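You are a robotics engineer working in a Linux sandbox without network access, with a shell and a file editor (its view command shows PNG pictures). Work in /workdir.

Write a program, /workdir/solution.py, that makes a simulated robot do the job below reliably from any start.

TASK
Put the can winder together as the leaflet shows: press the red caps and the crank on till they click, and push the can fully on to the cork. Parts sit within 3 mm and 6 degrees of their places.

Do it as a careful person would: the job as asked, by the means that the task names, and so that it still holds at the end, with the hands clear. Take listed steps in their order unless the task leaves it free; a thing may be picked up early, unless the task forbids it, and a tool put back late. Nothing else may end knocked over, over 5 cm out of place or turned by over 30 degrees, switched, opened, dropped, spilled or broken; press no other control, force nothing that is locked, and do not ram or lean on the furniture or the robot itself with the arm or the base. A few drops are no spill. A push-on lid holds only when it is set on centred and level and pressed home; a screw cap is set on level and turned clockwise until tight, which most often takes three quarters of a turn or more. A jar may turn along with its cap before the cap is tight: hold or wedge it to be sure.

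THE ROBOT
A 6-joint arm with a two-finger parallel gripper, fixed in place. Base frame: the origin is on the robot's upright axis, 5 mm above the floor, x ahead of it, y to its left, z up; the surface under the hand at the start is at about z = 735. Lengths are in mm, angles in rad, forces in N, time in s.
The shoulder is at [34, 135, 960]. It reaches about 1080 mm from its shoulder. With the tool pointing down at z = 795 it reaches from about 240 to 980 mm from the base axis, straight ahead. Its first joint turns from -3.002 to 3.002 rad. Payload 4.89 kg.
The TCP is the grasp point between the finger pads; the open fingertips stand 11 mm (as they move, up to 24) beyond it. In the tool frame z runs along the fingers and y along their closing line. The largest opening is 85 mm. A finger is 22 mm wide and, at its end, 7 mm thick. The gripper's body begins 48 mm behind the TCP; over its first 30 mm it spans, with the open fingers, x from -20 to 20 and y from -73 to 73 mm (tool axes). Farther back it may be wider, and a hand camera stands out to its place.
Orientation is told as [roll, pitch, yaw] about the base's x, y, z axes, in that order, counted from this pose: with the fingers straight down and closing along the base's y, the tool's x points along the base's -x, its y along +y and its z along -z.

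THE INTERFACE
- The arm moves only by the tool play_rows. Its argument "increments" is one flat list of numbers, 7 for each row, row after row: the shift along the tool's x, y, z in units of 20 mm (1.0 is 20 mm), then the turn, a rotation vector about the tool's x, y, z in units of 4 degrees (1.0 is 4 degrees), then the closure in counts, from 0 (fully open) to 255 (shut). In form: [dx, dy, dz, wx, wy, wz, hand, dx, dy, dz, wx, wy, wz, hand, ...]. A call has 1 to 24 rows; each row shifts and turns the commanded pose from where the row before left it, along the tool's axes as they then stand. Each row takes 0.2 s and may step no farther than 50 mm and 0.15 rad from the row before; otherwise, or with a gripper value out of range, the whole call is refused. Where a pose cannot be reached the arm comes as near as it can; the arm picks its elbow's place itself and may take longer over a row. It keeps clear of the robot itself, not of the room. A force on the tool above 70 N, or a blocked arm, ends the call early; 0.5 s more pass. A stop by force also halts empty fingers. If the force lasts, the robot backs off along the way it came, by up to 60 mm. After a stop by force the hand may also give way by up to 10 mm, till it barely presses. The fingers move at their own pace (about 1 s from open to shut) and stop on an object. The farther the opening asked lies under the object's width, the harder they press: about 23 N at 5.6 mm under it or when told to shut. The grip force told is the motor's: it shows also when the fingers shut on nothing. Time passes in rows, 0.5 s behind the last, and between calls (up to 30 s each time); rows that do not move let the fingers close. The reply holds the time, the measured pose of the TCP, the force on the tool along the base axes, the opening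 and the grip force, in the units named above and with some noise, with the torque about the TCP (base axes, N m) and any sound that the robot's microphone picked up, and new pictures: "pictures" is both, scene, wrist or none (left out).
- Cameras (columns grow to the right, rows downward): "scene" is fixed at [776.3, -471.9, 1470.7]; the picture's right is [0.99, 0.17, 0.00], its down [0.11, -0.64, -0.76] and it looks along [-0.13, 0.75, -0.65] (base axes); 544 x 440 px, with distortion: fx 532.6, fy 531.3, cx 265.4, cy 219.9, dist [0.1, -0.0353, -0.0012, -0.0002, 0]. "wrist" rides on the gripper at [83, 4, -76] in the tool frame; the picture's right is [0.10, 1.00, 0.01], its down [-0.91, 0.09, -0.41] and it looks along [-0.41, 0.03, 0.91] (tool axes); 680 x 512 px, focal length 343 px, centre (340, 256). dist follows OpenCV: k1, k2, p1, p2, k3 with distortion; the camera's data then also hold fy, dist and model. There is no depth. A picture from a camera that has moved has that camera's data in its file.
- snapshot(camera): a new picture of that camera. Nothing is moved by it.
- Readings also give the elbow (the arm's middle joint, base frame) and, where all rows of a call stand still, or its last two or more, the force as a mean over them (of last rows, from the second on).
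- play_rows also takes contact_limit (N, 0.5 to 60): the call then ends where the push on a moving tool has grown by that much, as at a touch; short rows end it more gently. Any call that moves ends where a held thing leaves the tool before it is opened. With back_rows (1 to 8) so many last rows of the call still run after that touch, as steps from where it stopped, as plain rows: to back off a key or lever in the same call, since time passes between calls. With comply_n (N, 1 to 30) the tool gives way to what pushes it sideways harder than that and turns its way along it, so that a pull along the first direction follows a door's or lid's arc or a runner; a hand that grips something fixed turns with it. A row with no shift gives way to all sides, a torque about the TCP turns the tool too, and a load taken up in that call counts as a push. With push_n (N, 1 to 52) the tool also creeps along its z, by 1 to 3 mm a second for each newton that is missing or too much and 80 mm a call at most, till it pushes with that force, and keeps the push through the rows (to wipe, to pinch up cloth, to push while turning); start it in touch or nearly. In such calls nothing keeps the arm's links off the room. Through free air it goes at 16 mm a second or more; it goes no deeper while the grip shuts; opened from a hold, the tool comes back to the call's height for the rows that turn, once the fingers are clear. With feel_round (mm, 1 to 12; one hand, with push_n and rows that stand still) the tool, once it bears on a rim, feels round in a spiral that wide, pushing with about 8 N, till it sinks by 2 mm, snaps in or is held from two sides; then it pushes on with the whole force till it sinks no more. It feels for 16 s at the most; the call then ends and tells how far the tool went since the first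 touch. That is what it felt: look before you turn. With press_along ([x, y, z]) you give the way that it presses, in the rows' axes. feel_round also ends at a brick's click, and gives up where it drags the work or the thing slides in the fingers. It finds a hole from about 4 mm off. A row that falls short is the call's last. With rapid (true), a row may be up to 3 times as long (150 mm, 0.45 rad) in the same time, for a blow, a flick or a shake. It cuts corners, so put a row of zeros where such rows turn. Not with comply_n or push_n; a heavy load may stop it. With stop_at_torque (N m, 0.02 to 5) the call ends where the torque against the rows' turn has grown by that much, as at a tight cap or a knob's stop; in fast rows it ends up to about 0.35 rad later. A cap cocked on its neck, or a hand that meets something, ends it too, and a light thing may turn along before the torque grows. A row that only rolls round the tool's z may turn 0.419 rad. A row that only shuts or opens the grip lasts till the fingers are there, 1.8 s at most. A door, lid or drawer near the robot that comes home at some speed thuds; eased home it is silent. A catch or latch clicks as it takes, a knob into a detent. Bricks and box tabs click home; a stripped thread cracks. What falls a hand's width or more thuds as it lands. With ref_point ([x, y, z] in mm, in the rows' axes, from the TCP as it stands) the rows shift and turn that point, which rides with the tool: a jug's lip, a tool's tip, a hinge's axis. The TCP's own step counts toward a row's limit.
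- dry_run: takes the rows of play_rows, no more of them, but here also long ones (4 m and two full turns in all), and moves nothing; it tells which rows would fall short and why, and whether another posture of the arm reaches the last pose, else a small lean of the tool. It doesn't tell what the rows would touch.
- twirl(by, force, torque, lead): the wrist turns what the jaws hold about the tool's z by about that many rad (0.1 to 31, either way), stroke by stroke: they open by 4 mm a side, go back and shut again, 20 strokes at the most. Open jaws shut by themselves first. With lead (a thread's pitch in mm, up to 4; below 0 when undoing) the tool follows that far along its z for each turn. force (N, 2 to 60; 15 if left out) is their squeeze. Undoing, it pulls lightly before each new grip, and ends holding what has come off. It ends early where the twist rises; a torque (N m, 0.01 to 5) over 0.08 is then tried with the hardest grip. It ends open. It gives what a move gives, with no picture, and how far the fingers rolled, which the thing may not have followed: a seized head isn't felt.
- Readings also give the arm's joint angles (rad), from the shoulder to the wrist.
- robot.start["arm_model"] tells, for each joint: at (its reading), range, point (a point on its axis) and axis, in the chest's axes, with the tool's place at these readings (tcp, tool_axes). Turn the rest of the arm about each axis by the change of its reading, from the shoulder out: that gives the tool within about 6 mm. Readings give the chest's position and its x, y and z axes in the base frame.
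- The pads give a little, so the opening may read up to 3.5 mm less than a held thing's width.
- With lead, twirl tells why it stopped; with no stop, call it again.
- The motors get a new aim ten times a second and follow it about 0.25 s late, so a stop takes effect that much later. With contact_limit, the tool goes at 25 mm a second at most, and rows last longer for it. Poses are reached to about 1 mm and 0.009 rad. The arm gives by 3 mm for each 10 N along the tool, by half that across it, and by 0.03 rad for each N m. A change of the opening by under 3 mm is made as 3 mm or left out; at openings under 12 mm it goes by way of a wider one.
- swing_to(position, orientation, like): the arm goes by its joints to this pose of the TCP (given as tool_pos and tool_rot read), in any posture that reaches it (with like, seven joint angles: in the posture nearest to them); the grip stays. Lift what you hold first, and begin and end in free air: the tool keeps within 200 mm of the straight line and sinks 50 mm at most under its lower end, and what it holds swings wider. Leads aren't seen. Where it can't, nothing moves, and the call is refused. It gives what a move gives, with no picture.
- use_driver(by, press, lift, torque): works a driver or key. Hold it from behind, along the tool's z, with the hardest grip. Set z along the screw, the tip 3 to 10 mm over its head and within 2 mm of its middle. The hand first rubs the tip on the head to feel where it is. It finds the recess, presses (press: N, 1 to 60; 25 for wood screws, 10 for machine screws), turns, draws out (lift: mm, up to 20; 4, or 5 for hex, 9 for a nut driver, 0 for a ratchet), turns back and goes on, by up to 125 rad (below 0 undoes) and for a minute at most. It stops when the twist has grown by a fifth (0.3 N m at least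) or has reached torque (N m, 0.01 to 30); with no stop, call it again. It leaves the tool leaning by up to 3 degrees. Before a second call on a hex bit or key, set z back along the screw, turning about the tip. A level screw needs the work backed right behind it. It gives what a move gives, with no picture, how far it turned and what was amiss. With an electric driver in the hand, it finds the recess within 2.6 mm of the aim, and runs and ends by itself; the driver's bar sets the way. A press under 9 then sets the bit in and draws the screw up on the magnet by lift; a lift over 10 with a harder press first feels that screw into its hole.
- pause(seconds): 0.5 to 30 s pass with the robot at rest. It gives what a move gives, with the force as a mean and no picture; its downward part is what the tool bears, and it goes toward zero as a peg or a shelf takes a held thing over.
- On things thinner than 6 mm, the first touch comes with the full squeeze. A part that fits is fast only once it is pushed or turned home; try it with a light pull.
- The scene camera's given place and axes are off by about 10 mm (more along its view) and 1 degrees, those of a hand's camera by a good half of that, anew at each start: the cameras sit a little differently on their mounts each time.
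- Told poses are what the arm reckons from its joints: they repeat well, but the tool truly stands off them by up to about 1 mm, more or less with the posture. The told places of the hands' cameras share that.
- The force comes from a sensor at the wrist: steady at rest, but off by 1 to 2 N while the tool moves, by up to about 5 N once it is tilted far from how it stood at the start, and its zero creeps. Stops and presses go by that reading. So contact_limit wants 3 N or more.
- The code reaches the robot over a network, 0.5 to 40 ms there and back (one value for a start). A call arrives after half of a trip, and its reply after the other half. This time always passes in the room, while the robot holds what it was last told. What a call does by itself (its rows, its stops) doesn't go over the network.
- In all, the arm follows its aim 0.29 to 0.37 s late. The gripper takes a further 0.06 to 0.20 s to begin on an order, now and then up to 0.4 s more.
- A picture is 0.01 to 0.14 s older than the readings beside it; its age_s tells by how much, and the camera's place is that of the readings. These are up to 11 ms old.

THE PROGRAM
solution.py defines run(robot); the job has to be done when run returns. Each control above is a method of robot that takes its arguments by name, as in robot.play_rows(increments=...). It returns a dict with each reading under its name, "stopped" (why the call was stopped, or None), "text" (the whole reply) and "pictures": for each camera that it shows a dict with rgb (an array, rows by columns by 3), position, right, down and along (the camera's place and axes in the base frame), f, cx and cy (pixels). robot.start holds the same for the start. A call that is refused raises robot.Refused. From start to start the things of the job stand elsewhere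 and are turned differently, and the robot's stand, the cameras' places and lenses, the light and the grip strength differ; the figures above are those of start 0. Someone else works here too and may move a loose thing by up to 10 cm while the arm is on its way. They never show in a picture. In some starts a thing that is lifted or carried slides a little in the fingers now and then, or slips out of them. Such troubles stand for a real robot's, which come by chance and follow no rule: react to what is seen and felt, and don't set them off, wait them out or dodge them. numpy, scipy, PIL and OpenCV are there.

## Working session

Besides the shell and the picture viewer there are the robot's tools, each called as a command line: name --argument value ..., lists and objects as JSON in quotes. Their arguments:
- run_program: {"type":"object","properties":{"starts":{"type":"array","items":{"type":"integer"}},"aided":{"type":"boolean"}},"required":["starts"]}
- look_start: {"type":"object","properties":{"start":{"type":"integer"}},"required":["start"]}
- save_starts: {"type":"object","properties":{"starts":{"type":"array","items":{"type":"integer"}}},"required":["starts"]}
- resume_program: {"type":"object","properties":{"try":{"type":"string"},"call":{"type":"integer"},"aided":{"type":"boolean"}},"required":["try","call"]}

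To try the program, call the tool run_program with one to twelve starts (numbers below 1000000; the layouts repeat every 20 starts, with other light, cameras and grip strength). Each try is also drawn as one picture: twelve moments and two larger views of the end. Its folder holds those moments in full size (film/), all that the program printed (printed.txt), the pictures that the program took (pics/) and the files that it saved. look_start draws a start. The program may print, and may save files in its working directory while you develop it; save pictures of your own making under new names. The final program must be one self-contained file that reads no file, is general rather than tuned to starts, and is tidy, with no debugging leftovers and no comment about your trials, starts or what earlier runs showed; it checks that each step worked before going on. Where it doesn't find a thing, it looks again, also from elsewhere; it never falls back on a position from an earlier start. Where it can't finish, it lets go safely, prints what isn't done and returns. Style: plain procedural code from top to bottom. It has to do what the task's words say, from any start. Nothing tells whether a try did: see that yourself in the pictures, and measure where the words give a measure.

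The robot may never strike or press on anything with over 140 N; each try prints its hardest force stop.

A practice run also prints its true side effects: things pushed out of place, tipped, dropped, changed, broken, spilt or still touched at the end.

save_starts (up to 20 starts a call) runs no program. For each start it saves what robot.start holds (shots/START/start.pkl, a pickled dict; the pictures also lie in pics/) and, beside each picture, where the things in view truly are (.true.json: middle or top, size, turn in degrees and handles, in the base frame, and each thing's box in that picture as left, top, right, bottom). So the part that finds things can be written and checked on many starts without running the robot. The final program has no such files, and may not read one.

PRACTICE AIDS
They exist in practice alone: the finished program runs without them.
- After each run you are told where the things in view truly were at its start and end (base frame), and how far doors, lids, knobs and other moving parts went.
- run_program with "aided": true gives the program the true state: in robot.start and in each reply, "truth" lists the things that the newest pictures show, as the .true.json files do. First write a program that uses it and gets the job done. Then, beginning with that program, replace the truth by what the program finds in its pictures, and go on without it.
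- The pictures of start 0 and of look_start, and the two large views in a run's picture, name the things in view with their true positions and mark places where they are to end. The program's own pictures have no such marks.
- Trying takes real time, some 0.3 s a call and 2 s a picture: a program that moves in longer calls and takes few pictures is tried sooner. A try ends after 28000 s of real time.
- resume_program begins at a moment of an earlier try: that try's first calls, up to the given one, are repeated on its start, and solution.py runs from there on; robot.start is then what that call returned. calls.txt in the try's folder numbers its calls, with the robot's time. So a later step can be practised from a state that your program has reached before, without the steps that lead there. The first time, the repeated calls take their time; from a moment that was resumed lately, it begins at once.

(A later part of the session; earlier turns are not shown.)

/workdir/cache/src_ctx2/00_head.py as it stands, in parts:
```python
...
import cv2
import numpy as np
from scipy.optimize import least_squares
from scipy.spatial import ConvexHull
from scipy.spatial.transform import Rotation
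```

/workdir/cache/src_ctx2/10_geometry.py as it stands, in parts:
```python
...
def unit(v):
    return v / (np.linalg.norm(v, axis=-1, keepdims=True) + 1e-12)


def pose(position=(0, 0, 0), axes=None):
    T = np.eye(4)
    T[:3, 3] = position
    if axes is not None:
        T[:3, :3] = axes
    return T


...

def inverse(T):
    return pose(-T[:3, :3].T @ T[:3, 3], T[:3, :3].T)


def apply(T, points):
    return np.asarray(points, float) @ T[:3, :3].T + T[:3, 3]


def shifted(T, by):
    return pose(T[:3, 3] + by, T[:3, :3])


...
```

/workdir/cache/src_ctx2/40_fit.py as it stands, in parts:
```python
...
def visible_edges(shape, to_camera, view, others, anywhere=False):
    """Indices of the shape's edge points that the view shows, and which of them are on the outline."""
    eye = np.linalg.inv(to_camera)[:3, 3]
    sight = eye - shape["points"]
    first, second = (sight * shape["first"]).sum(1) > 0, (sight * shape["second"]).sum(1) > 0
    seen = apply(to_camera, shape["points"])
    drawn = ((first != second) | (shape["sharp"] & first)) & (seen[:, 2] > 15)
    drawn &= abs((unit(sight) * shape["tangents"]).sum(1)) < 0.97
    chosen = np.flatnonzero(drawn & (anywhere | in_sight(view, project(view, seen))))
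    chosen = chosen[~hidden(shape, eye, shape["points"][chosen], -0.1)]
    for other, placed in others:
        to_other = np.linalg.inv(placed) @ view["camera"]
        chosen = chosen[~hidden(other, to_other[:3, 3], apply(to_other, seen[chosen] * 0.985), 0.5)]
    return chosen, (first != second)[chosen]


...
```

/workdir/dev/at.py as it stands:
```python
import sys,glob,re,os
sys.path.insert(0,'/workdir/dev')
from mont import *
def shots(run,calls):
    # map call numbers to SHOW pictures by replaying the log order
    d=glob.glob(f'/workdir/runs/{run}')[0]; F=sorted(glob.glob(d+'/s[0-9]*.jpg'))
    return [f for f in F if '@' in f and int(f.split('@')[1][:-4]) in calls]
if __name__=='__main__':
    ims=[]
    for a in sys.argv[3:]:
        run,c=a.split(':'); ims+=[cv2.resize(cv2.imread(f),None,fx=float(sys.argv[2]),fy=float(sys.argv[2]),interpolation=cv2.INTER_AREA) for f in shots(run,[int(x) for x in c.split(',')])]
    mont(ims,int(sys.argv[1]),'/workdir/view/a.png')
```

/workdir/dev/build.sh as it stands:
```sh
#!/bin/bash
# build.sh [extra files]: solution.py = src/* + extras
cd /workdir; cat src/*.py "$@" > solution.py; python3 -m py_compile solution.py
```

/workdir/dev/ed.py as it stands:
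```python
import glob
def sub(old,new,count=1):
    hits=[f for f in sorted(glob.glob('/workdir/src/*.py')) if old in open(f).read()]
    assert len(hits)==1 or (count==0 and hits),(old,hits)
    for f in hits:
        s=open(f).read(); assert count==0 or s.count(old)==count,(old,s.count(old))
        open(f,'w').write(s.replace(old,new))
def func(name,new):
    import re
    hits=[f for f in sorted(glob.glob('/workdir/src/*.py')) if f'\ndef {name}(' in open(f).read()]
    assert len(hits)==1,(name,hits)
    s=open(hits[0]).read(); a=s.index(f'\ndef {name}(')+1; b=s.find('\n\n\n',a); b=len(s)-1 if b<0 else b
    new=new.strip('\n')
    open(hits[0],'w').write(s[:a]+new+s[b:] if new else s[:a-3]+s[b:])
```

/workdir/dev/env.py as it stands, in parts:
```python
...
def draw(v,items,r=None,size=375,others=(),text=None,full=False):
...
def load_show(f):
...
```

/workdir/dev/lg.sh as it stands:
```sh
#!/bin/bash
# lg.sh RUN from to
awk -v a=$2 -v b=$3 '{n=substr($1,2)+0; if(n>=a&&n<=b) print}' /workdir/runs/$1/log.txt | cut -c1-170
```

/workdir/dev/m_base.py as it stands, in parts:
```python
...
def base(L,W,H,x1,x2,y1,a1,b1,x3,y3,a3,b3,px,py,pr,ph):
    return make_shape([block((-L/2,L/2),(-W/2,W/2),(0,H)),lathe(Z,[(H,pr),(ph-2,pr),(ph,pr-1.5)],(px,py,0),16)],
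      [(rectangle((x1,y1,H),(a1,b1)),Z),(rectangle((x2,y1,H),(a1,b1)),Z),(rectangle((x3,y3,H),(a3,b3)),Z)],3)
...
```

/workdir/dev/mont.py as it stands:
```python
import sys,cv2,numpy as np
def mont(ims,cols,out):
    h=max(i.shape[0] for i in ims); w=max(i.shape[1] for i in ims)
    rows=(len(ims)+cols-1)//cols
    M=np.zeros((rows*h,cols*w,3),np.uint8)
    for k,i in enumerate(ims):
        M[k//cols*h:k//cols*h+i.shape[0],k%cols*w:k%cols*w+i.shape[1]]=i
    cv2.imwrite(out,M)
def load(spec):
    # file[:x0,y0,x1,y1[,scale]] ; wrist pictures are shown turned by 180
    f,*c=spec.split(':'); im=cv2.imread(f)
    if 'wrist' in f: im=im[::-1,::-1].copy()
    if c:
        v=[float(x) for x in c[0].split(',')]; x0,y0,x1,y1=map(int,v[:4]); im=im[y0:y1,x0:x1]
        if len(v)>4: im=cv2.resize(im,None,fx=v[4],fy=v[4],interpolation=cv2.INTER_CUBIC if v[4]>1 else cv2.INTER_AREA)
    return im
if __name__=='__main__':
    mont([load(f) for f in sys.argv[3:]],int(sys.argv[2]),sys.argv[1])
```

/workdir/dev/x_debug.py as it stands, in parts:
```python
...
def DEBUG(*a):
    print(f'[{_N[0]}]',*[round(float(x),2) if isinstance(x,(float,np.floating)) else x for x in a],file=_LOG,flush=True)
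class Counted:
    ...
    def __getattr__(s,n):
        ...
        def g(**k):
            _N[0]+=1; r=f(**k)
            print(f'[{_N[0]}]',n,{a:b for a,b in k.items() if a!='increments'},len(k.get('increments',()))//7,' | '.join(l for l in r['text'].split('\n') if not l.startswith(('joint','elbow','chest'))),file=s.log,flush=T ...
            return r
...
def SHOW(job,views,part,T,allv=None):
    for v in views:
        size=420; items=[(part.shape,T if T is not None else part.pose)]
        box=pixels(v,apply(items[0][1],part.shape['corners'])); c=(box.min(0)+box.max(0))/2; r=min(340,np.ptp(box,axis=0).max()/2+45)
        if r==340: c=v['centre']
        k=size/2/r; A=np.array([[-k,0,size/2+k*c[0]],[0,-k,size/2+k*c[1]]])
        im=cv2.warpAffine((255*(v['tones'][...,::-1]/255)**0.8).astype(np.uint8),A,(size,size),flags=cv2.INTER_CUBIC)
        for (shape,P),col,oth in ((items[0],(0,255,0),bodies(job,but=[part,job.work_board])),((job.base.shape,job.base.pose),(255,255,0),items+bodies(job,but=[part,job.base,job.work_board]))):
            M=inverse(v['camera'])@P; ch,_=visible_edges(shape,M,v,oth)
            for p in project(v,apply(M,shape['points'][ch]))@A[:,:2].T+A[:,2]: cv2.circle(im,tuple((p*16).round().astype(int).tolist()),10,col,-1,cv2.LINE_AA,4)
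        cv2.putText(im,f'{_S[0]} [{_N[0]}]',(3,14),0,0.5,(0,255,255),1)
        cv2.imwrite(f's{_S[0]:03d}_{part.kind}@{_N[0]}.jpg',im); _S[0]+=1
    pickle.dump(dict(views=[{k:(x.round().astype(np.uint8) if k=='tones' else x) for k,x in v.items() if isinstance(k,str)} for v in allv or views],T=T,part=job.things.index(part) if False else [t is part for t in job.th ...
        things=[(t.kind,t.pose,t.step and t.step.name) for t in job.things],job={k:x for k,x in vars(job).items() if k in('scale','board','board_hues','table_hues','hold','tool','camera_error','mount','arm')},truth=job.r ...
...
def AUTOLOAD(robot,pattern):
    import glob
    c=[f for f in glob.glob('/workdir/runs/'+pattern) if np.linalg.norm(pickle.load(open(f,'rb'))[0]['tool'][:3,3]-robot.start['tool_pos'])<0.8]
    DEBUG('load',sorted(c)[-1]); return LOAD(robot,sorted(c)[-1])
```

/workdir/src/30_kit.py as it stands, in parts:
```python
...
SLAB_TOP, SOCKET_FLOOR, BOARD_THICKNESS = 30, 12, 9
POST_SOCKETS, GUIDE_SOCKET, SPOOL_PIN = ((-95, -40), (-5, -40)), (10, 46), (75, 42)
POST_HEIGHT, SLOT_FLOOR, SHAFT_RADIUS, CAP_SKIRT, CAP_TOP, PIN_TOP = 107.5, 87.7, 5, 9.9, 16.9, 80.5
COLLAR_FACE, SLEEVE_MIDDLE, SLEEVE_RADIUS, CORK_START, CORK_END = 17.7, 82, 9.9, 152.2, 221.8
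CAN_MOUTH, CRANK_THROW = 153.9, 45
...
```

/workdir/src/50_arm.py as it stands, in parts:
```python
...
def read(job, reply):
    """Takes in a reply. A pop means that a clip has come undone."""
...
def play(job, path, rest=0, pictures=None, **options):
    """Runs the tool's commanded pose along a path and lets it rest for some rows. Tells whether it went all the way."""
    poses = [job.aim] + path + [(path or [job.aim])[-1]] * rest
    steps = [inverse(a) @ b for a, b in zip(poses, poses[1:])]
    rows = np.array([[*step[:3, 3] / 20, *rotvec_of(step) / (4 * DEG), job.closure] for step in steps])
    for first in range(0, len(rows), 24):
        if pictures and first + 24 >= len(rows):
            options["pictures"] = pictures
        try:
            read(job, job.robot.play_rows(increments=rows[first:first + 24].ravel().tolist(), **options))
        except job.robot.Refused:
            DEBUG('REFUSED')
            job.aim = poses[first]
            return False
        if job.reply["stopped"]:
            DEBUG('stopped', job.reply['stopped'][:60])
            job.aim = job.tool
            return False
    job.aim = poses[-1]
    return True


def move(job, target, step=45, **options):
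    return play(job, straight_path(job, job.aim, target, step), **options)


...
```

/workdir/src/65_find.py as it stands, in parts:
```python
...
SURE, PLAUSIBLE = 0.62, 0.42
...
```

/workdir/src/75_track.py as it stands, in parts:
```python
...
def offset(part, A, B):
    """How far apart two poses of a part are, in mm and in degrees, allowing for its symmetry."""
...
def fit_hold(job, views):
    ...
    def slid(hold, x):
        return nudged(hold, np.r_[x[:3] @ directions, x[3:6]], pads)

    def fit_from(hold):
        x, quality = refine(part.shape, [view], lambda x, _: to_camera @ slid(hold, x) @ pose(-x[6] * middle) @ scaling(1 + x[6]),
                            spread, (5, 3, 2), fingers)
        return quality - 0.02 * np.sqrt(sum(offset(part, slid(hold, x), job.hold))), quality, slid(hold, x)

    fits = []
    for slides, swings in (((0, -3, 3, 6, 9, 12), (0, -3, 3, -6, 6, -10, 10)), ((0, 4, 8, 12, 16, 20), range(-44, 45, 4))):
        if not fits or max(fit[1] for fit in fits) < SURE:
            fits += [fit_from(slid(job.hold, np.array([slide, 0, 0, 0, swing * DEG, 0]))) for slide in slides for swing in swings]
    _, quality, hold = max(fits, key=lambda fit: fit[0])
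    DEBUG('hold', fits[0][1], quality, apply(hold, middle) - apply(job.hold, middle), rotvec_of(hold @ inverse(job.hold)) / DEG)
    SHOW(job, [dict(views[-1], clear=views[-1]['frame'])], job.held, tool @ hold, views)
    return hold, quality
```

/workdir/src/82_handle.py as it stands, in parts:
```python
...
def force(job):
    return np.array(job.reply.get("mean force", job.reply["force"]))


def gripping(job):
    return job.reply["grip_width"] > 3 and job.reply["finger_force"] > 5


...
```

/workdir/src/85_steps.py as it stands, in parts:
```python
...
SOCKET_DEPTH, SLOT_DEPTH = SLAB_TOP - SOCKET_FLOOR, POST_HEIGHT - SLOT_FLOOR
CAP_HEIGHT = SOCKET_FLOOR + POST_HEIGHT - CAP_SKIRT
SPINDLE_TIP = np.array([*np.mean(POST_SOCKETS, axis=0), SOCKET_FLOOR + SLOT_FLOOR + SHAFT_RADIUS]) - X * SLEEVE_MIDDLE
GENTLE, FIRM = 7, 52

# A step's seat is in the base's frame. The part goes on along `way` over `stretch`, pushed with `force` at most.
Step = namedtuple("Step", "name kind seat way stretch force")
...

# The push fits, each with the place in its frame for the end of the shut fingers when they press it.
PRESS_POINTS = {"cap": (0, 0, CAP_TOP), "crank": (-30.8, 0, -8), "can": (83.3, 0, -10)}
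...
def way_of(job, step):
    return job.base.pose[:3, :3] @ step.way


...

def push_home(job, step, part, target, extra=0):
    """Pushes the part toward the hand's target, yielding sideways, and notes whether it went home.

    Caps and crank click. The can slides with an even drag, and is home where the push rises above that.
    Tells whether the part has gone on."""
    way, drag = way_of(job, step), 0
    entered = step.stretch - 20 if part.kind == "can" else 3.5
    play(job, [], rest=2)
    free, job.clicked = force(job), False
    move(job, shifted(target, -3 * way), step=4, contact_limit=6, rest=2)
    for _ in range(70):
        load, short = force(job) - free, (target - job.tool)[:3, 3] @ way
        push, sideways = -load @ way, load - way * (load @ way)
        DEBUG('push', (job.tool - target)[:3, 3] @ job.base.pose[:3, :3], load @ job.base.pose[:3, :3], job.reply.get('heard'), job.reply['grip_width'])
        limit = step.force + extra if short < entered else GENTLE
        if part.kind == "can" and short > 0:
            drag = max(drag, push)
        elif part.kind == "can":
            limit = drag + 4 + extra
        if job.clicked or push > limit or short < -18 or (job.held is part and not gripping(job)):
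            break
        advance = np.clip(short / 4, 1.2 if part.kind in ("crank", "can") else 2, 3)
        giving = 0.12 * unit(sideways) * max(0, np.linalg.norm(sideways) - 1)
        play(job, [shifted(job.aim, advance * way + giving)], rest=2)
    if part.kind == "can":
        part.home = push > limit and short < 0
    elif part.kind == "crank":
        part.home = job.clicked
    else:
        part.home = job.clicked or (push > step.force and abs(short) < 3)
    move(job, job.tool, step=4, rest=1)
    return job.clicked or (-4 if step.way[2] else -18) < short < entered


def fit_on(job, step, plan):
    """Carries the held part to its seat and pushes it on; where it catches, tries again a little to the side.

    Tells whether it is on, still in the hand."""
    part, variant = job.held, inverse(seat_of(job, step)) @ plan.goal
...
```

```bash
cd /workdir/dev && python3 - <<'E'
from ed import *
sub('''def inverse(T):
    return pose(-T[:3, :3].T @ T[:3, 3], T[:3, :3].T)


''','')
sub("import numpy as np\n","import numpy as np\nfrom numpy.linalg import inv as inverse, norm\n")
sub("np.linalg.inv(","inverse(",0)
sub("np.linalg.norm(","norm(",0)
sub("        return quality - 0.02 * np.sqrt(sum(offset(part, slid(hold, x), job.hold))), quality, slid(hold, x)\n",
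"        return quality - np.sqrt(offset(part, hold, job.hold)) @ (0.025, 0.03), quality, slid(hold, x)\n")
sub("(0, -3, 3, -6, 6, -10, 10)), ((0, 4, 8, 12, 16, 20), range(-44, 45, 4))","range(-12, 13, 4)), (range(-12, 21, 4), range(-44, 45, 4))")
sub("max(fit[1] for fit in fits) < SURE:\n            fits += [fit_from","max(fit[1] for fit in fits) < 0.58:\n            fits += [fit_from")
func('push_home','''
def push_home(job, step, part, target, extra=0):
    """Pushes the part toward the hand's target, yielding sideways, and notes whether it went home.

    Caps and crank click. The can slides with an even drag, and is home where the push rises above that.
    Tells whether the part has gone on."""
    way, drag, sidesteps = way_of(job, step), 0, 0
    entered, beyond = step.stretch - 20 if part.kind == "can" else 4, -3 if step.way[2] else -18
    play(job, [], rest=2)
    free, job.clicked = force(job), False
    move(job, shifted(target, -3 * way), step=4, contact_limit=6, rest=2)
    for _ in range(70):
        load, short = force(job) - free, (target - job.tool)[:3, 3] @ way
        push, sideways = -load @ way, load - way * (load @ way)
        DEBUG('push', (job.tool - target)[:3, 3] @ job.base.pose[:3, :3], load @ job.base.pose[:3, :3], job.reply.get('heard'), job.reply['grip_width'])
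        limit = step.force + extra if short < entered else GENTLE
        if part.kind == "can" and short > 0:
            drag = push
        elif part.kind == "can":
            limit = max(drag, 2) + 2.5 + extra
        if push > limit and short > entered and norm(sideways) > 0.12 * push and sidesteps < 3:
            sidesteps += 1
            move(job, shifted(job.tool, 0.8 * unit(sideways) - way), rest=2)
        elif job.clicked or push > limit or short < beyond or (job.held is part and not gripping(job)):
            break
        else:
            advance = np.clip(short / 4, 2 if step.way[2] else 1, 3)
            giving = 0.12 * unit(sideways) * max(0, norm(sideways) - 1)
            play(job, [shifted(job.aim, advance * way + giving)], rest=2)
    if part.kind == "can":
        part.home = push > limit and short < 0
    elif part.kind == "crank":
        part.home = job.clicked
    else:
        part.home = job.clicked or (push > step.force and abs(short) < 3)
    move(job, job.tool, step=4, rest=1)
    return job.clicked or (short < entered and (short > beyond or push > 3))
''')
s=open('x_debug.py').read().replace("_N[0]+=1; r=f(**k)","_N[0]+=1; assert _N[0]<750,'too long'; r=f(**k)"); open('x_debug.py','w').write(s)
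E
grep -n "norm" ../src/*.py | grep -v "norm(" | grep -w norm | head; rm -f /workdir/runs/017_start0/[dh]0[3-9]* /workdir/runs/017_start0/[dh]1* /workdir/runs/017_start0/state_????_*; python3 t_hold.py 017 012_start{1,2,5,9}; df -h /workdir | tail -1
```

```text
../src/00_head.py:12:from numpy.linalg import inv as inverse, norm
spindle 10 mean [-0.01  0.24  0.32  0.81] sd [0.39 0.49 0.17 0.02] minq 0.77 0.3s
can 9 mean [-0.76 -0.08  0.05  0.78] sd [0.54 0.38 0.11 0.03] minq 0.75 0.3s
guide 9 mean [0.34 0.36 0.64 0.68] sd [0.48 0.83 0.16 0.05] minq 0.61 0.2s
cap 20 mean [-0.02 -0.04  0.32  0.7 ] sd [0.49 0.56 0.27 0.04] minq 0.62 0.3s
crank 9 mean [-0.09 -0.15 -0.04  0.69] sd [0.37 0.52 0.13 0.04] minq 0.63 0.3s
spool 9 mean [-0.15  0.34 -0.08  0.76] sd [0.52 0.84 0.24 0.07] minq 0.62 0.2s
post 21 mean [ 0.16 -0.08  0.13  0.72] sd [0.48 0.47 0.14 0.04] minq 0.65 0.3s
012_start1/h009_post.pkl [(2, [-0.2, -0.6, 3.8, 0.8])]
012_start1/h015_spindle.pkl [(3, [-0.9, -3.7, -2.1, 0.7])]
012_start1/h047_can.pkl [(2, [0.5, -1.9, 4.1, 0.7])]
012_start2/h015_spindle.pkl [(1, [0.2, -3.3, -0.6, 0.7])]
012_start2/h021_cap.pkl [(2, [0.6, -0.4, 3.5, 0.6])]
012_start2/h027_cap.pkl [(2, [0.5, -0.8, 3.6, 0.6])]
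012_start2/h039_can.pkl [(3, [-2.2, 0.6, 1.4, 0.7])]
012_start2/h045_guide.pkl [(3, [-0.8, 3.1, 1.9, 0.8])]
012_start5/h009_post.pkl [(2, [-1.2, 2.8, 4.0, 0.7]), (3, [-0.5, 1.1, -5.7, 0.7])]
012_start5/h021_cap.pkl [(2, [1.3, -2.1, 3.8, 0.7])]
012_start9/h046_can.pkl [(2, [0.3, -1.1, 3.8, 0.7])]
012_start9/h052_guide.pkl [(2, [0.8, -3.3, 3.8, 0.6])]
012_start9/h063_spool.pkl [(2, [-0.6, 1.1, 3.9, 0.7])]
017_start1/h010_post@47.pkl [(2, [-0.9, -0.4, 3.9, 0.8])]
017_start1/h018_spindle@86.pkl [(3, [-1.3, -3.1, -2.2, 0.7])]
017_start1/h049_can@214.pkl [(1, [2.1, -3.4, 0.2, 0.7]), (2, [-0.4, -1.9, 3.8, 0.6])]
017_start10/h010_post@46.pkl [(1, [-1.8, -9.3, 0.2, 0.8]), (2, [0.5, -5.8, 3.2, 0.7])]
017_start10/h048_can@198.pkl [(1, [1.9, -4.5, 0.5, 0.6]), (2, [0.4, -2.5, 0.4, 0.8])]
017_start10/h058_guide@247.pkl [(2, [1.5, -4.6, 3.5, 0.6])]
017_start3/h010_post@46.pkl [(1, [2.3, -2.2, -0.4, 0.7])]
017_start3/h017_post@65.pkl [(1, [2.5, -3.2, 0.3, 0.6]), (2, [2.1, -2.8, 0.3, 0.7])]
017_start3/h056_can@221.pkl [(1, [0.9, -3.1, -0.0, 0.5]), (2, [0.8, -2.6, -0.0, 0.5])]
017_start7/h003_post@21.pkl [(1, [-2.2, -6.9, -0.1, 0.7]), (3, [-5.1, -1.0, -9.6, 0.6])]
017_start7/h019_spindle@107.pkl [(3, [-1.0, -6.0, -9.8, 0.6])]
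017_start7/h033_cap@155.pkl [(2, [0.9, -1.3, 3.8, 0.7])]
017_start7/h066_guide@345.pkl [(2, [0.8, -3.8, 3.4, 0.5])]
017_start8/h003_post@22.pkl [(2, [2.2, -8.7, 3.7, 0.7])]
017_start8/h010_post@51.pkl [(2, [0.3, -0.2, 3.8, 0.7]), (3, [2.7, -0.6, -8.9, 0.7])]
017_start8/h031_cap@124.pkl [(2, [0.8, -0.6, 3.7, 0.7])]
/dev/vda        252G  4.8G   77G   6% /
```

```bash
cd /workdir/dev && python3 - <<'E'
from ed import *
sub("@ (0.025, 0.03)","@ (0.012, 0.028)")
s=open('/workdir/src/85_steps.py').read()
a=s.index("# A step's seat"); b=s.index("# The push fits")
s=s[:a]+'''# A step's seat is in the base's frame. The part goes on along `way` over `stretch`. Once it is within `entered`
# of its seat it can't be caught on a rim, and is pushed with up to `force`.
Step = namedtuple("Step", "name kind seat way stretch entered force")
STEPS = (
    Step("post at the can's end", "post", (*POST_SOCKETS[1], SOCKET_FLOOR), -Z, SOCKET_DEPTH, 10, GENTLE),
    Step("post at the crank's end", "post", (*POST_SOCKETS[0], SOCKET_FLOOR), -Z, SOCKET_DEPTH, 10, GENTLE),
    Step("spindle", "spindle", SPINDLE_TIP, -Z, SLOT_DEPTH + 4, 10, GENTLE),
    Step("cap at the crank's end", "cap", (*POST_SOCKETS[0], CAP_HEIGHT), -Z, CAP_SKIRT, 5, FIRM),
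    Step("cap at the can's end", "cap", (*POST_SOCKETS[1], CAP_HEIGHT), -Z, CAP_SKIRT, 5, FIRM),
    Step("crank", "crank", SPINDLE_TIP + X * COLLAR_FACE, X, COLLAR_FACE, 4, MODERATE),
    Step("can", "can", SPINDLE_TIP + X * CAN_MOUTH, -X, CORK_END - CAN_MOUTH, 48, MODERATE),
    Step("twine guide", "guide", (*GUIDE_SOCKET, SOCKET_FLOOR), -Z, SOCKET_DEPTH, 10, GENTLE),
    Step("spool", "spool", (*SPOOL_PIN, SLAB_TOP), -Z, PIN_TOP - SLAB_TOP, 12, GENTLE))

'''+s[b:]
open('/workdir/src/85_steps.py','w').write(s)
sub("GENTLE, FIRM = 7, 52","GENTLE, MODERATE, FIRM = 7, 14, 52")
sub('''    way, drag, sidesteps = way_of(job, step), 0, 0
    entered, beyond = step.stretch - 20 if part.kind == "can" else 4, -3 if step.way[2] else -18
''','''    way, downward, drag, sidesteps = way_of(job, step), step.way[2] < 0, 0, 0
    beyond = -3 if part.kind == "cap" else -8 if downward else -18
''')
sub("short < entered else GENTLE","short < step.entered else GENTLE")
sub("short > entered and","short > step.entered and")
sub("2 if step.way[2] else 1","2 if downward else 1")
sub("(short < entered and","(short < step.entered and")
E
python3 t_hold.py 017 012_start{1,2,5,9} | grep -v "pkl \[(2, [^(]*$"; cd ..; dev/build.sh dev/x_debug.py
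```

```text
spindle 10 mean [-0.01  0.24  0.32  0.81] sd [0.39 0.49 0.17 0.02] minq 0.77 0.3s
can 9 mean [-0.76 -0.08  0.05  0.78] sd [0.54 0.38 0.11 0.03] minq 0.75 0.3s
guide 9 mean [0.34 0.36 0.64 0.68] sd [0.48 0.83 0.16 0.05] minq 0.61 0.2s
cap 20 mean [-0.03 -0.02  0.3   0.7 ] sd [0.48 0.6  0.26 0.04] minq 0.62 0.3s
crank 9 mean [-0.09 -0.15 -0.04  0.69] sd [0.37 0.52 0.13 0.04] minq 0.63 0.3s
spool 9 mean [-0.15  0.34 -0.08  0.76] sd [0.52 0.84 0.24 0.07] minq 0.62 0.2s
post 21 mean [ 0.16 -0.08  0.13  0.72] sd [0.48 0.47 0.14 0.04] minq 0.65 0.3s
012_start1/h015_spindle.pkl [(3, [-0.9, -3.7, -2.1, 0.7])]
012_start2/h015_spindle.pkl [(1, [0.2, -3.3, -0.6, 0.7])]
012_start2/h039_can.pkl [(3, [-2.2, 0.6, 1.4, 0.7])]
012_start2/h045_guide.pkl [(3, [-0.8, 3.1, 1.9, 0.8])]
012_start5/h009_post.pkl [(2, [-1.2, 2.8, 4.0, 0.7]), (3, [-0.5, 1.1, -5.7, 0.7])]
012_start9/h046_can.pkl [(1, [1.5, -2.4, 3.9, 0.6]), (2, [0.3, -1.1, 3.8, 0.7])]
017_start1/h018_spindle@86.pkl [(3, [-1.3, -3.1, -2.2, 0.7])]
017_start1/h049_can@214.pkl [(1, [2.1, -3.4, 0.2, 0.7])]
017_start10/h048_can@198.pkl [(1, [1.9, -4.5, 0.5, 0.6]), (2, [0.4, -2.5, 0.4, 0.8])]
017_start3/h017_post@65.pkl [(1, [2.5, -3.2, 0.3, 0.6]), (2, [2.1, -2.8, 0.3, 0.7])]
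017_start3/h056_can@221.pkl [(1, [0.9, -3.1, -0.0, 0.5]), (2, [0.8, -2.6, -0.0, 0.5])]
017_start8/h010_post@51.pkl [(2, [0.3, -0.2, 3.8, 0.7]), (3, [2.7, -0.6, -8.9, 0.7])]
```

run_program --starts '[0,5,6,9,12,16,38]' --aided true

```text
start 0: the program ran to its end; ended at 662 s after 335 calls; force stops 0; side effects: none; picture: runs/018_start0/film.png
truly, at the start (base frame, mm): slotted post middle [601.0, 251.0, 793.0], turned 67.0 degrees; slotted post middle [974.0, 36.0, 785.0], turned -171.0 degrees; winder spindle middle [446.0, 437.0, 767.0], turned -135.0 degrees; edged can middle [788.0, 102.0, 766.0], turned 45.0 degrees; twine spool middle [849.0, 169.0, 771.0], turned -170.0 degrees; green twine guide middle [894.0, 83.0, 786.0], turned -37.0 degrees; red post cap middle [534.0, 319.0, 751.0], turned -150.0 degrees; red post cap middle [450.0, 638.0, 748.0], turned -16.0 degrees; crank middle [565.0, 491.0, 755.0], turned 1.0 degrees; winder base middle [693.0, 321.0, 781.0], turned -45.0 degrees; blue work board middle [680.0, 321.0, 753.0], turned -45.0 degrees
truly, at the end (base frame, mm): slotted post middle [663.0, 298.0, 804.0], turned -45.0 degrees; slotted post middle [604.0, 358.0, 804.0], turned 135.0 degrees; winder spindle middle [652.0, 309.0, 841.0], turned 45.0 degrees; edged can middle [704.0, 257.0, 841.0], turned -141.0 degrees; twine spool middle [771.0, 299.0, 799.0], turned -171.0 degrees; green twine guide middle [731.0, 345.0, 797.0], turned -45.0 degrees; red post cap middle [604.0, 358.0, 854.0], turned 135.0 degrees; red post cap middle [663.0, 298.0, 854.0], turned -45.0 degrees; crank middle [574.0, 387.0, 820.0], turned 39.0 degrees; winder base middle [693.0, 321.0, 781.0], turned -45.0 degrees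; blue work board middle [680.0, 321.0, 753.0], turned -45.0 degrees; can winder leaflet middle [831.0, 514.0, 868.0], turned -45.0 degrees
The can winder is assembled.

start 5: the program ran to its end; ended at 623 s after 330 calls; force stops 0; side effects: none; picture: runs/018_start5/film.png
truly, at the start (base frame, mm): slotted post middle [541.0, 122.0, 755.0], turned 121.0 degrees; slotted post middle [805.0, -26.0, 795.0], turned -145.0 degrees; winder spindle middle [434.0, 444.0, 767.0], turned -139.0 degrees; edged can middle [773.0, 63.0, 767.0], turned 41.0 degrees; twine spool middle [870.0, 222.0, 772.0], turned -162.0 degrees; green twine guide middle [856.0, 29.0, 788.0], turned 119.0 degrees; red post cap middle [448.0, 600.0, 751.0], turned -160.0 degrees; red post cap middle [590.0, 582.0, 751.0], turned 155.0 degrees; crank middle [578.0, 509.0, 754.0], turned -166.0 degrees
truly, at the end (base frame, mm): slotted post middle [597.0, 348.0, 807.0], turned -49.0 degrees; slotted post middle [656.0, 281.0, 807.0], turned 131.0 degrees; winder spindle middle [644.0, 294.0, 846.0], turned 41.0 degrees; edged can middle [695.0, 234.0, 846.0], turned -140.0 degrees; twine spool middle [769.0, 274.0, 802.0], turned -177.0 degrees; green twine guide middle [730.0, 325.0, 800.0], turned 131.0 degrees; red post cap middle [656.0, 281.0, 860.0], turned 131.0 degrees; red post cap middle [597.0, 348.0, 860.0], turned 131.0 degrees; crank middle [568.0, 383.0, 824.0], turned -83.0 degrees; winder base middle [688.0, 303.0, 783.0], turned -49.0 degrees; blue work board middle [674.0, 304.0, 753.0], turned -49.0 degrees; can winder leaflet middle [867.0, 470.0, 866.0], turned -49.0 degrees
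The can winder is assembled.

start 6: the program ran to its end; ended at 732 s after 353 calls; force stops 0; side effects: none; picture: runs/018_start6/film.png
truly, at the start (base frame, mm): slotted post middle [935.0, 238.0, 807.0], turned -94.0 degrees; slotted post middle [947.0, 306.0, 807.0], turned 49.0 degrees; winder spindle middle [356.0, 573.0, 778.0], turned -128.0 degrees; edged can middle [765.0, 262.0, 778.0], turned 52.0 degrees; twine spool middle [831.0, 380.0, 783.0], turned -108.0 degrees; green twine guide middle [853.0, 255.0, 799.0], turned -137.0 degrees; red post cap middle [333.0, 692.0, 762.0], turned 53.0 degrees; red post cap middle [486.0, 547.0, 762.0], turned -10.0 degrees; crank middle [482.0, 659.0, 765.0], turned 137.0 degrees; blue work board middle [621.0, 481.0, 764.0], turned -38.0 degrees; winder base middle [635.0, 483.0, 794.0], turned -38.0 degrees
truly, at the end (base frame, mm): slotted post middle [606.0, 453.0, 819.0], turned -38.0 degrees; slotted post middle [535.0, 508.0, 819.0], turned -38.0 degrees; winder spindle middle [593.0, 463.0, 858.0], turned 52.0 degrees; edged can middle [656.0, 414.0, 858.0], turned -123.0 degrees; twine spool middle [719.0, 468.0, 813.0], turned -111.0 degrees; green twine guide middle [671.0, 512.0, 811.0], turned -38.0 degrees; red post cap middle [606.0, 453.0, 872.0], turned -38.0 degrees; red post cap middle [535.0, 508.0, 872.0], turned 142.0 degrees; crank middle [499.0, 535.0, 835.0], turned -57.0 degrees; winder base middle [635.0, 482.0, 794.0], turned -38.0 degrees; blue work board middle [621.0, 481.0, 764.0], turned -38.0 degrees; can winder leaflet middle [778.0, 682.0, 877.0], turned -38.0 degrees
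The can winder is assembled.

start 9: the program ran to its end; ended at 583 s after 270 calls; force stops 0; side effects: none; picture: runs/018_start9/film.png
truly, at the start (base frame, mm): slotted post middle [764.0, 73.0, 788.0], turned -107.0 degrees; slotted post middle [823.0, 184.0, 788.0], turned 146.0 degrees; winder spindle middle [332.0, 488.0, 762.0], turned 47.0 degrees; edged can middle [689.0, 167.0, 762.0], turned 47.0 degrees; twine spool middle [708.0, 260.0, 767.0], turned 143.0 degrees; green twine guide middle [773.0, 159.0, 781.0], turned -53.0 degrees; red post cap middle [345.0, 571.0, 747.0], turned 33.0 degrees; red post cap middle [417.0, 628.0, 747.0], turned 121.0 degrees; crank middle [454.0, 526.0, 750.0], turned 1.0 degrees
truly, at the end (base frame, mm): slotted post middle [555.0, 358.0, 800.0], turned 137.0 degrees; slotted post middle [494.0, 415.0, 800.0], turned 137.0 degrees; winder spindle middle [544.0, 369.0, 836.0], turned 47.0 degrees; edged can middle [598.0, 319.0, 836.0], turned -137.0 degrees; twine spool middle [662.0, 364.0, 794.0], turned 132.0 degrees; green twine guide middle [620.0, 408.0, 793.0], turned -43.0 degrees; red post cap middle [494.0, 415.0, 849.0], turned -43.0 degrees; red post cap middle [555.0, 358.0, 849.0], turned -43.0 degrees; crank middle [462.0, 444.0, 815.0], turned -127.0 degrees; winder base middle [584.0, 382.0, 776.0], turned -43.0 degrees; blue work board middle [571.0, 382.0, 748.0], turned -43.0 degrees; can winder leaflet middle [741.0, 566.0, 863.0], turned -44.0 degrees
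The can winder is assembled.

start 12: the program ran to its end; ended at 574 s after 272 calls; force stops 0; side effects: none; picture: runs/018_start12/film.png
truly, at the start (base frame, mm): slotted post middle [882.0, 329.0, 790.0], turned -82.0 degrees; slotted post middle [953.0, 316.0, 790.0], turned -121.0 degrees; winder spindle middle [400.0, 508.0, 763.0], turned -130.0 degrees; edged can middle [777.0, 204.0, 763.0], turned 50.0 degrees; twine spool middle [818.0, 325.0, 768.0], turned -9.0 degrees; green twine guide middle [888.0, 173.0, 783.0], turned 143.0 degrees; red post cap middle [461.0, 714.0, 747.0], turned 80.0 degrees; red post cap middle [543.0, 692.0, 743.0], turned -118.0 degrees; crank middle [539.0, 581.0, 751.0], turned 19.0 degrees; winder base middle [660.0, 416.0, 778.0], turned -40.0 degrees; blue work board middle [647.0, 414.0, 749.0], turned -40.0 degrees
truly, at the end (base frame, mm): slotted post middle [632.0, 390.0, 801.0], turned -39.0 degrees; slotted post middle [567.0, 444.0, 801.0], turned 140.0 degrees; winder spindle middle [620.0, 400.0, 838.0], turned 51.0 degrees; edged can middle [678.0, 352.0, 838.0], turned -133.0 degrees; twine spool middle [741.0, 402.0, 796.0], turned -20.0 degrees; green twine guide middle [696.0, 443.0, 794.0], turned 140.0 degrees; red post cap middle [567.0, 444.0, 851.0], turned -40.0 degrees; red post cap middle [632.0, 390.0, 851.0], turned 140.0 degrees; crank middle [533.0, 471.0, 817.0], turned -124.0 degrees; winder base middle [660.0, 416.0, 778.0], turned -40.0 degrees; blue work board middle [647.0, 414.0, 749.0], turned -40.0 degrees; can winder leaflet middle [821.0, 592.0, 864.0], turned -40.0 degrees
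The can winder is assembled.

start 16: the program ran to its end; ended at 301 s after 142 calls; force stops 0; side effects: none; picture: runs/018_start16/film.png
truly, at the start (base frame, mm): slotted post middle [831.0, 8.0, 798.0], turned 121.0 degrees; slotted post middle [1029.0, 113.0, 798.0], turned -59.0 degrees; winder spindle middle [490.0, 419.0, 771.0], turned -137.0 degrees; edged can middle [824.0, 74.0, 771.0], turned 43.0 degrees; twine spool middle [833.0, 175.0, 776.0], turned -30.0 degrees; green twine guide middle [907.0, 50.0, 791.0], turned -143.0 degrees; red post cap middle [549.0, 561.0, 756.0], turned 54.0 degrees; red post cap middle [653.0, 579.0, 753.0], turned 179.0 degrees; crank middle [602.0, 478.0, 759.0], turned 177.0 degrees; winder base middle [735.0, 296.0, 786.0], turned -47.0 degrees; blue work board middle [722.0, 296.0, 758.0], turned -47.0 degrees
truly, at the end (base frame, mm): slotted post middle [705.0, 274.0, 809.0], turned 133.0 degrees; slotted post middle [648.0, 335.0, 809.0], turned -47.0 degrees; winder spindle middle [694.0, 285.0, 846.0], turned -136.0 degrees; edged can middle [824.0, 74.0, 771.0], turned 43.0 degrees; twine spool middle [834.0, 175.0, 776.0], turned -30.0 degrees; green twine guide middle [908.0, 50.0, 791.0], turned -143.0 degrees; red post cap middle [648.0, 335.0, 859.0], turned -47.0 degrees; red post cap middle [642.0, 409.0, 756.0], turned -32.0 degrees; crank middle [602.0, 478.0, 759.0], turned 177.0 degrees; winder base middle [735.0, 296.0, 786.0], turned -47.0 degrees; blue work board middle [722.0, 296.0, 758.0], turned -47.0 degrees; can winder leaflet middle [907.0, 471.0, 872.0], turned -47.0 degrees
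Not done: cap at the can's end; crank; can; twine guide; spool

start 38: the program ran to its end; ended at 110 s after 39 calls; force stops 0; side effects: none; picture: runs/018_start38/film.png
truly, at the start (base frame, mm): slotted post middle [372.0, -292.0, 741.0], turned -139.0 degrees; slotted post middle [842.0, -428.0, 741.0], turned 8.0 degrees; winder spindle middle [531.0, 94.0, 763.0], turned 179.0 degrees; edged can middle [525.0, -394.0, 763.0], turned -1.0 degrees; twine spool middle [621.0, -354.0, 768.0], turned 45.0 degrees; green twine guide middle [589.0, -474.0, 783.0], turned -78.0 degrees; red post cap middle [487.0, -99.0, 748.0], turned -115.0 degrees; red post cap middle [610.0, 191.0, 748.0], turned -77.0 degrees; crank middle [651.0, 37.0, 751.0], turned -10.0 degrees; winder base middle [620.0, -170.0, 778.0], turned -91.0 degrees; blue work board middle [610.0, -160.0, 750.0], turned -91.0 degrees; can winder leaflet middle [862.0, -166.0, 864.0], turned -91.0 degrees
truly, at the end (base frame, mm): slotted post middle [582.0, -164.0, 802.0], turned -91.0 degrees; slotted post middle [842.0, -428.0, 741.0], turned 8.0 degrees; winder spindle middle [531.0, 94.0, 763.0], turned 179.0 degrees; edged can middle [525.0, -394.0, 763.0], turned -1.0 degrees; twine spool middle [621.0, -354.0, 768.0], turned 45.0 degrees; green twine guide middle [589.0, -474.0, 783.0], turned -78.0 degrees; red post cap middle [487.0, -99.0, 748.0], turned -115.0 degrees; red post cap middle [610.0, 191.0, 748.0], turned -77.0 degrees; crank middle [651.0, 37.0, 751.0], turned -10.0 degrees; can winder leaflet middle [862.0, -166.0, 864.0], turned -91.0 degrees; winder base middle [620.0, -170.0, 778.0], turned -91.0 degrees; blue work board middle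 [610.0, -160.0, 750.0], turned -91.0 degrees
Not done: post at the crank's end; spindle; cap at the crank's end; cap at the can's end; crank; can; twine guide; spool
```

```bash
cd /workdir; python3 dev/brief.py 018
```

```text
018_start0 |pos |pos |spi |cap 20N PRESScap@115 50Ns |cap 20N PRESScap@168 46Ns |cra 3Ns |can 5N TU@264 |gui |spo |Non 
     pos 0,0,0 pos -1,0,0 spi -1,0,1 cap -1,0,1 cap 0,0,1 cra -1,-1,1 can -1,0,1 gui 0,1,1 spo 1,1,0 >> OK
018_start5 |pos |pos NH@59 NH@68 NH@78 |spi |cap 14Ns |cap 16Ns |cra 2Ns |can 5N TU@261 |gui |spo |Non 
     pos 1,1,-1 pos 1,0,-1 spi -1,0,0 cap 1,0,0 cap 1,1,0 cra 0,1,0 can -1,0,0 gui 1,1,0 spo 1,1,0 >> OK
018_start6 |pos h@18(12,0d,q0.59) 41N NH@44 h@47(3,0d) |pos |spi |cap ROUTEsho@130 23Ns |cap 34Ns |cra LOSTcra@188 3Ns TU@224 |can h@245(4,1d) 5N TU@266 |gui LOSTgui@290 h@306(5,0d) |spo |Non 
     pos 0,-1,-1 pos 0,-1,-1 spi 0,-1,-1 cap 0,-1,0 cap 0,-1,0 cra 0,-1,-1 can 0,-1,-1 gui 0,0,-1 spo 0,-2,-1 >> OK
018_start9 |pos |pos |spi |cap 7Ns |cap 9Ns |cra pre@135:0.04 2Ns TU@170 |can 5N TU@215 |gui |spo |Non 
     pos 0,0,0 pos 0,1,0 spi -1,1,0 cap 0,1,1 cap 0,0,1 cra -1,0,0 can -1,0,0 gui 0,1,1 spo 0,0,0 >> OK
018_start12 |pos |pos |spi TU@84 |cap 13Ns |cap 11Ns |cra 2Ns |can 5N TU@213 |gui |spo |Non 
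     pos 0,0,0 pos 0,0,0 spi -1,0,0 cap 0,0,1 cap 0,0,1 cra -1,-1,0 can 0,0,0 gui 1,1,0 spo 1,1,0 >> OK
018_start16 |pos |pos |spi |cap 44Ns |cap LOSTcap@135 stop@141NONE 
     pos 0,0,0 pos 1,1,0 spi 0,0,1 cap 1,1,1 cap -83,1,1 cra -93,65,-65 can 169,-50,-74 gui 288,-85,-10 spo 86,-50,-28 >> Not done: cap at the can's end; crank; can; twine guide; spool
018_start38 |pos |pos stop@38NONE 
     pos 0,0,0 pos 85,0,0 spi -242,-58,-76 cap 22,-97,-103 cap -63,-97,-103 cra -75,64,-66 can 171,-51,-76 gui 295,-67,-11 spo 113,-34,-28 >> Not done: post at the crank's end; spindle; cap at the crank's end; cap at the can's end; crank; can; twine guide; spool
```

```bash
cd /workdir && dev/lg.sh 018_start6 14 48; echo; dev/lg.sh 018_start5 38 90 | grep -v -E "check|stopped"; dev/lg.sh 018_start16 130 145; dev/lg.sh 018_start38 35 40; python3 dev/at.py 4 0.8 '018_start6:18,47' '018_start5:42,43,44,45,46,47,48,49,50,51,52' '018_start16:141' '018_start38:38'
```

```text
[15] closed 20.0 19.98 37.3 [0.38 0.13 0.6 ]
[18] hold 0.46 0.59 [ -1.66  -0.02 -11.88] [-0.25 -0.06  0.02]
[18] base 0.93 1 [ 0.08  0.41 -0.1 ] -0.02
[24] stopped stopped in row 1: the force on the tool changed by as much a
[24] push [ 0.16 -2.25  7.19] [  4.8   -5.99 -40.34] None 20.0
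[25] push [ 0.28 -2.41  7.19] [  2.27  -2.32 -37.88] None 20.0
[26] push [ 0.4  -2.57  6.99] [  2.19  -1.84 -34.48] None 20.0
[27] push [ 0.38 -2.71  6.99] [  2.45  -1.23 -30.45] None 20.0
[28] push [ 0.34 -2.49  6.99] [  1.92  -1.97 -26.52] None 20.0
[29] push [ 0.4  -2.57  6.99] [  0.57  -0.89 -22.74] None 20.0
[30] push [ 0.62 -2.52  6.99] [  0.33  -1.25 -18.88] None 20.0
[31] push [ 0.7  -2.46  6.79] [  0.14  -1.71 -14.96] None 20.0
[32] push [ 0.86 -2.34  6.79] [ -0.21  -2.27 -10.98] None 20.0
[33] push [ 0.8  -2.26  6.69] [-0.79 -2.92 -6.96] None 20.0
[34] push [ 0.89 -2.06  6.59] [-1.09 -3.41 -3.11] None 20.0
[35] push [ 0.73 -2.18  6.09] [-0.1  -1.79 -0.22] None 20.0
[36] push [ 0.74 -1.54  5.19] [-0.16 -1.37  0.47] None 20.0
[37] push [ 1.06 -1.29  3.29] [-1.1   1.02  0.62] None 20.0
[38] push [ 0.88 -1.56  0.79] [-1.46 -0.21  1.08] None 20.0
[39] push [ 0.99 -1.85 -0.61] [ 0.83 -1.36  0.95] None 20.0
[40] push [ 0.95 -2.14 -3.31] [-0.01 -3.55  1.39] None 20.0
[41] push [ 0.76 -2.54 -5.11] [ 0.02 -3.87  1.39] None 20.0
[42] push [ 1.01 -2.85 -6.91] [-1.03 -0.19  0.74] None 20.0
[43] push [ 1.05 -3.07 -9.81] [-0.61 -3.96  1.04] None 20.0
[44] NOT HOME post at the can's end
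[47] hold 0.39 0.65 [-0.54 -0.38 -3.2 ] [ 0.01 -0.2  -0.17]
[47] base 0.96 1 [ 0.77 -1.33 -0.14] 0.21

[38] search post 1 [0.73] [0.73]
[38] locate post 2 0.73 [0.2 0.1]
[38] plan True (np.float64(8.867672926432903), np.float64(19.802402428675755))
[39] pregrasp 0.8 [0.8 0.1]
[44] at grasp [ 0.59 -0.54  0.94] [ 1.8 -1.8  0.4]
[46] closed 19.5 19.8 79.9 [ 1.76 -1.81  0.82]
[50] hold 0.7 0.7 [-0.86 -0.02  0.58] [-0.   -0.2  -0.01]
[50] base 0.92 1 [ 0.01 -0.06 -0.24] 0.02
[56] push [-0.04 -0.1  17.4 ] [-0.05  0.08  1.53] None 19.5
[57] push [-0.08 -0.46 17.1 ] [ 0.02 -1.02  6.75] None 19.5
[58] push [-0.26 -0.97 16.8 ] [ 0.41 -1.54 13.57] None 19.5
[59] NOT HOME post at the crank's end
[62] hold 0.67 0.67 [-0.04 -0.05  0.58] [ 0.   -0.15 -0.03]
[62] base 0.91 1 [-0.08  0.17  0.07] 0.01
[65] push [ 0.22  0.2  17.08] [-0.14 -0.37  0.91] None 19.5
[66] push [ 0.3  -0.   16.88] [ 0.04 -0.25  6.22] None 19.5
[67] push [ 0.27 -0.5  16.58] [ 0.   -1.42 12.4 ] None 19.5
[68] NOT HOME post at the crank's end
[73] push [-0.23 -0.34 16.98] [0.25 0.15 0.97] None 19.5
[74] push [-0.29 -0.42 16.98] [-0.88  0.13  7.38] None 19.5
[75] push [-1.33  0.22 17.98] [-0.1   0.43  0.32] None 19.5
[76] push [-1.14 -0.48 17.08] [-0.15  0.44  3.93] None 19.5
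[77] push [-1.05 -0.83 16.88] [-0.16 -0.49 10.62] None 19.5
[78] NOT HOME post at the crank's end
[85] push [-0.05  0.06  2.98] [ 0.2  -0.52 -0.09] None 19.5
[86] push [0.17 0.   1.08] [-0.03 -0.68  0.39] None 19.5
[87] push [-0.18 -0.1  -0.32] [-0.25  0.06  3.06] None 19.5
[88] push [-0.37 -0.32 -0.32] [-0.79  0.18  8.91] None 19.5
[130] at grasp [-0.56  0.1   0.3 ] [-0.7  0.   0.3]
[132] closed 47.6 47.35 47.7 [-0.23  0.19  0.18]
[134] stopped stopped in row 10: the held thing left the tool; the command
[135] LOST cap None
[139] search cap 4 [0.66 0.64 0.56 0.04] [0.71]
[141] search cap 1 [0.65] [0.65]
[141] locate cap 2 0.65 [0.4 0.1]
[141] plan False None
[36] base 0.88 1 [ 0.63 -0.25 -0.16] -0.03
[36] check post at the can's end 0.86 1.0 [-0.48  0.41 -0.18] [-0.21  0.14  0.15]
[36] FINAL pos 0,0,0 pos 85,0,0 spi -242,-58,-76 cap 22,-97,-103 cap -63,-97,-103 cra -75,64,-66 can 171,-51,-76 gui 295,-67,-11 spo 113,-34,-28
[36] askew? [-0.21] 0 0.0
[36] ===== post at the crank's end
[38] search post 1 [0.77] [0.77]
[38] locate post 2 0.77 [1.1 0.2]
[38] plan False None
```

View /workdir/view/a.png

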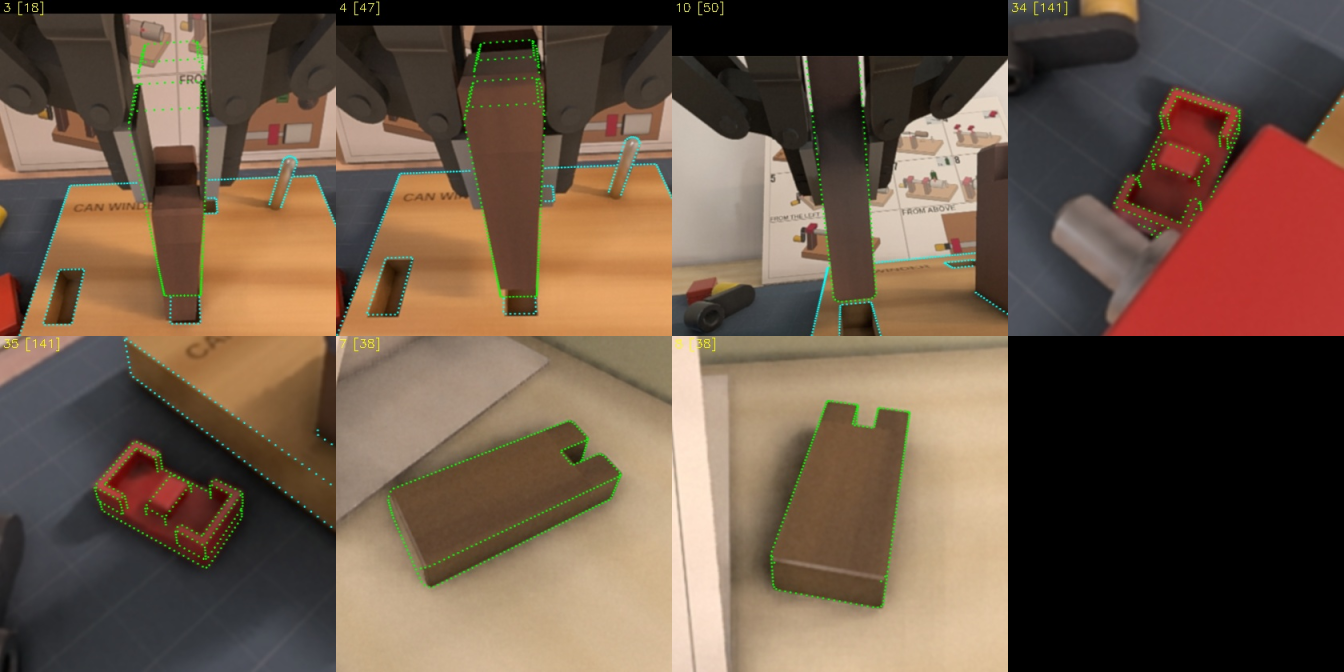

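```bash
cd /workdir && sed -n 15,25p runs/018_start6/replies.txt | sed -E 's/moment[^|]*\|//; s/mean force[^|]*\|//;s/play_rows//' | cut -c1-220; cd dev; cat > t.py <<'E'
from env import *
job,V,p,T,tr=load_show('/workdir/runs/018_start6/h003_post@18.pkl'); tr=tr['things'] if isinstance(tr,dict) else tr
m=apply(V[-1]['tool']@job.hold,p.shape['middle']); print(m,[t for t in tr if t['name']=='slotted post'], job.hold)
mont([draw(dict(v,clear=v['frame']),[(p.shape,v['tool']@job.hold)],full=True,size=600) for v in V],2,'/workdir/view/a.png')
E
python3 t.py
```

```text
[15]  {} 2 t: 61.6 | tool_pos: [932.7, 238.8, 852.1] | tool_rot: [-0.002, -0.133, -0.068] | force: [0.4, -0.2, 0.7] |   grip_width: 20.0 | finger_force: 37.3
[16]  {} 4 t: 63.1 | tool_pos: [932.7, 238.5, 882.5] | tool_rot: [-0.002, -0.133, -0.068] | force: [0.6, -0.1, -0.2] |  grip_width: 20.0 | finger_force: 13.4
[17]  {'pictures': 'wrist'} 16 t: 67.2 | tool_pos: [579.2, 450.1, 917.0] | tool_rot: [0.002, -0.131, 0.907] | force: [0.4, -0.2, -0.9] |  grip_width: 20.0 | finger_force: 37.0
[18]  {'pictures': 'wrist'} 3 t: 68.5 | tool_pos: [604.6, 451.8, 912.3] | tool_rot: [0.003, -0.135, 0.908] | force: [-5.0, -4.3, 21.2] |  grip_width: 20.0 | finger_force: 38.0
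[19]  {} 4 t: 71.4 | tool_pos: [605.5, 454.6, 887.2] | tool_rot: [0.003, -0.148, 0.909] | force: [-5.3, -2.8, 40.1] |  grip_width: 20.0 | finger_force: 37.8
[20]  {} 2 t: 72.5 | tool_pos: [605.7, 454.7, 879.1] | tool_rot: [0.003, -0.14, 0.904] | force: [-1.5, 4.2, 41.3] |  grip_width: 20.0 | finger_force: 37.5
[21]  {} 2 t: 73.6 | tool_pos: [605.4, 454.3, 877.6] | tool_rot: [0.004, -0.136, 0.902] | force: [0.5, 7.5, 40.5] |  grip_width: 20.4 | finger_force: 37.7
[22]  {} 2 t: 74.7 | tool_pos: [605.2, 453.7, 877.1] | tool_rot: [-0.005, -0.134, 0.909] | force: [0.8, 10.8, 40.1] |  grip_width: 20.4 | finger_force: 38.1
[23]  {} 2 t: 75.8 | tool_pos: [604.3, 451.2, 874.3] | tool_rot: [-0.009, -0.122, 0.91] | force: [0.0, 3.3, 10.4] |   grip_width: 20.0 | finger_force: 37.3
[24]  {'contact_limit': 6} 8 t: 76.5 | tool_pos: [603.4, 451.0, 859.7] | tool_rot: [-0.016, -0.122, 0.911] | force: [1.1, 2.8, -1.1] |  grip_width: 20.0 | finger_force: 37.4 | stopped in row 1: the force on the tool chan
[25]  {} 3 t: 77.8 | tool_pos: [603.4, 450.8, 859.7] | tool_rot: [-0.014, -0.124, 0.909] | force: [1.4, 7.2, 1.6] |   grip_width: 20.0 | finger_force: 37.6
[605.87 453.64 867.38] [{'name': 'slotted post', 'centre': [606.0, 457.0, 837.0], 'size': [20.0, 44.0, 107.0], 'yaw': -35.0, 'tilt': 3, 'foot_top_z': [783.0, 891.0]}, {'name': 'slotted post', 'centre': [947.0, 306.0, 807.0], 'size': [20.0, 44.0, 107.0], 'yaw': 49.0, 'tilt': 0, 'foot_top_z': [753.0, 860.0]}] [[ 0.    0.99 -0.13 10.95]
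 [ 1.    0.    0.    0.  ]
 [-0.   -0.13 -0.99 98.02]
 [ 0.    0.    0.    1.  ]]
```

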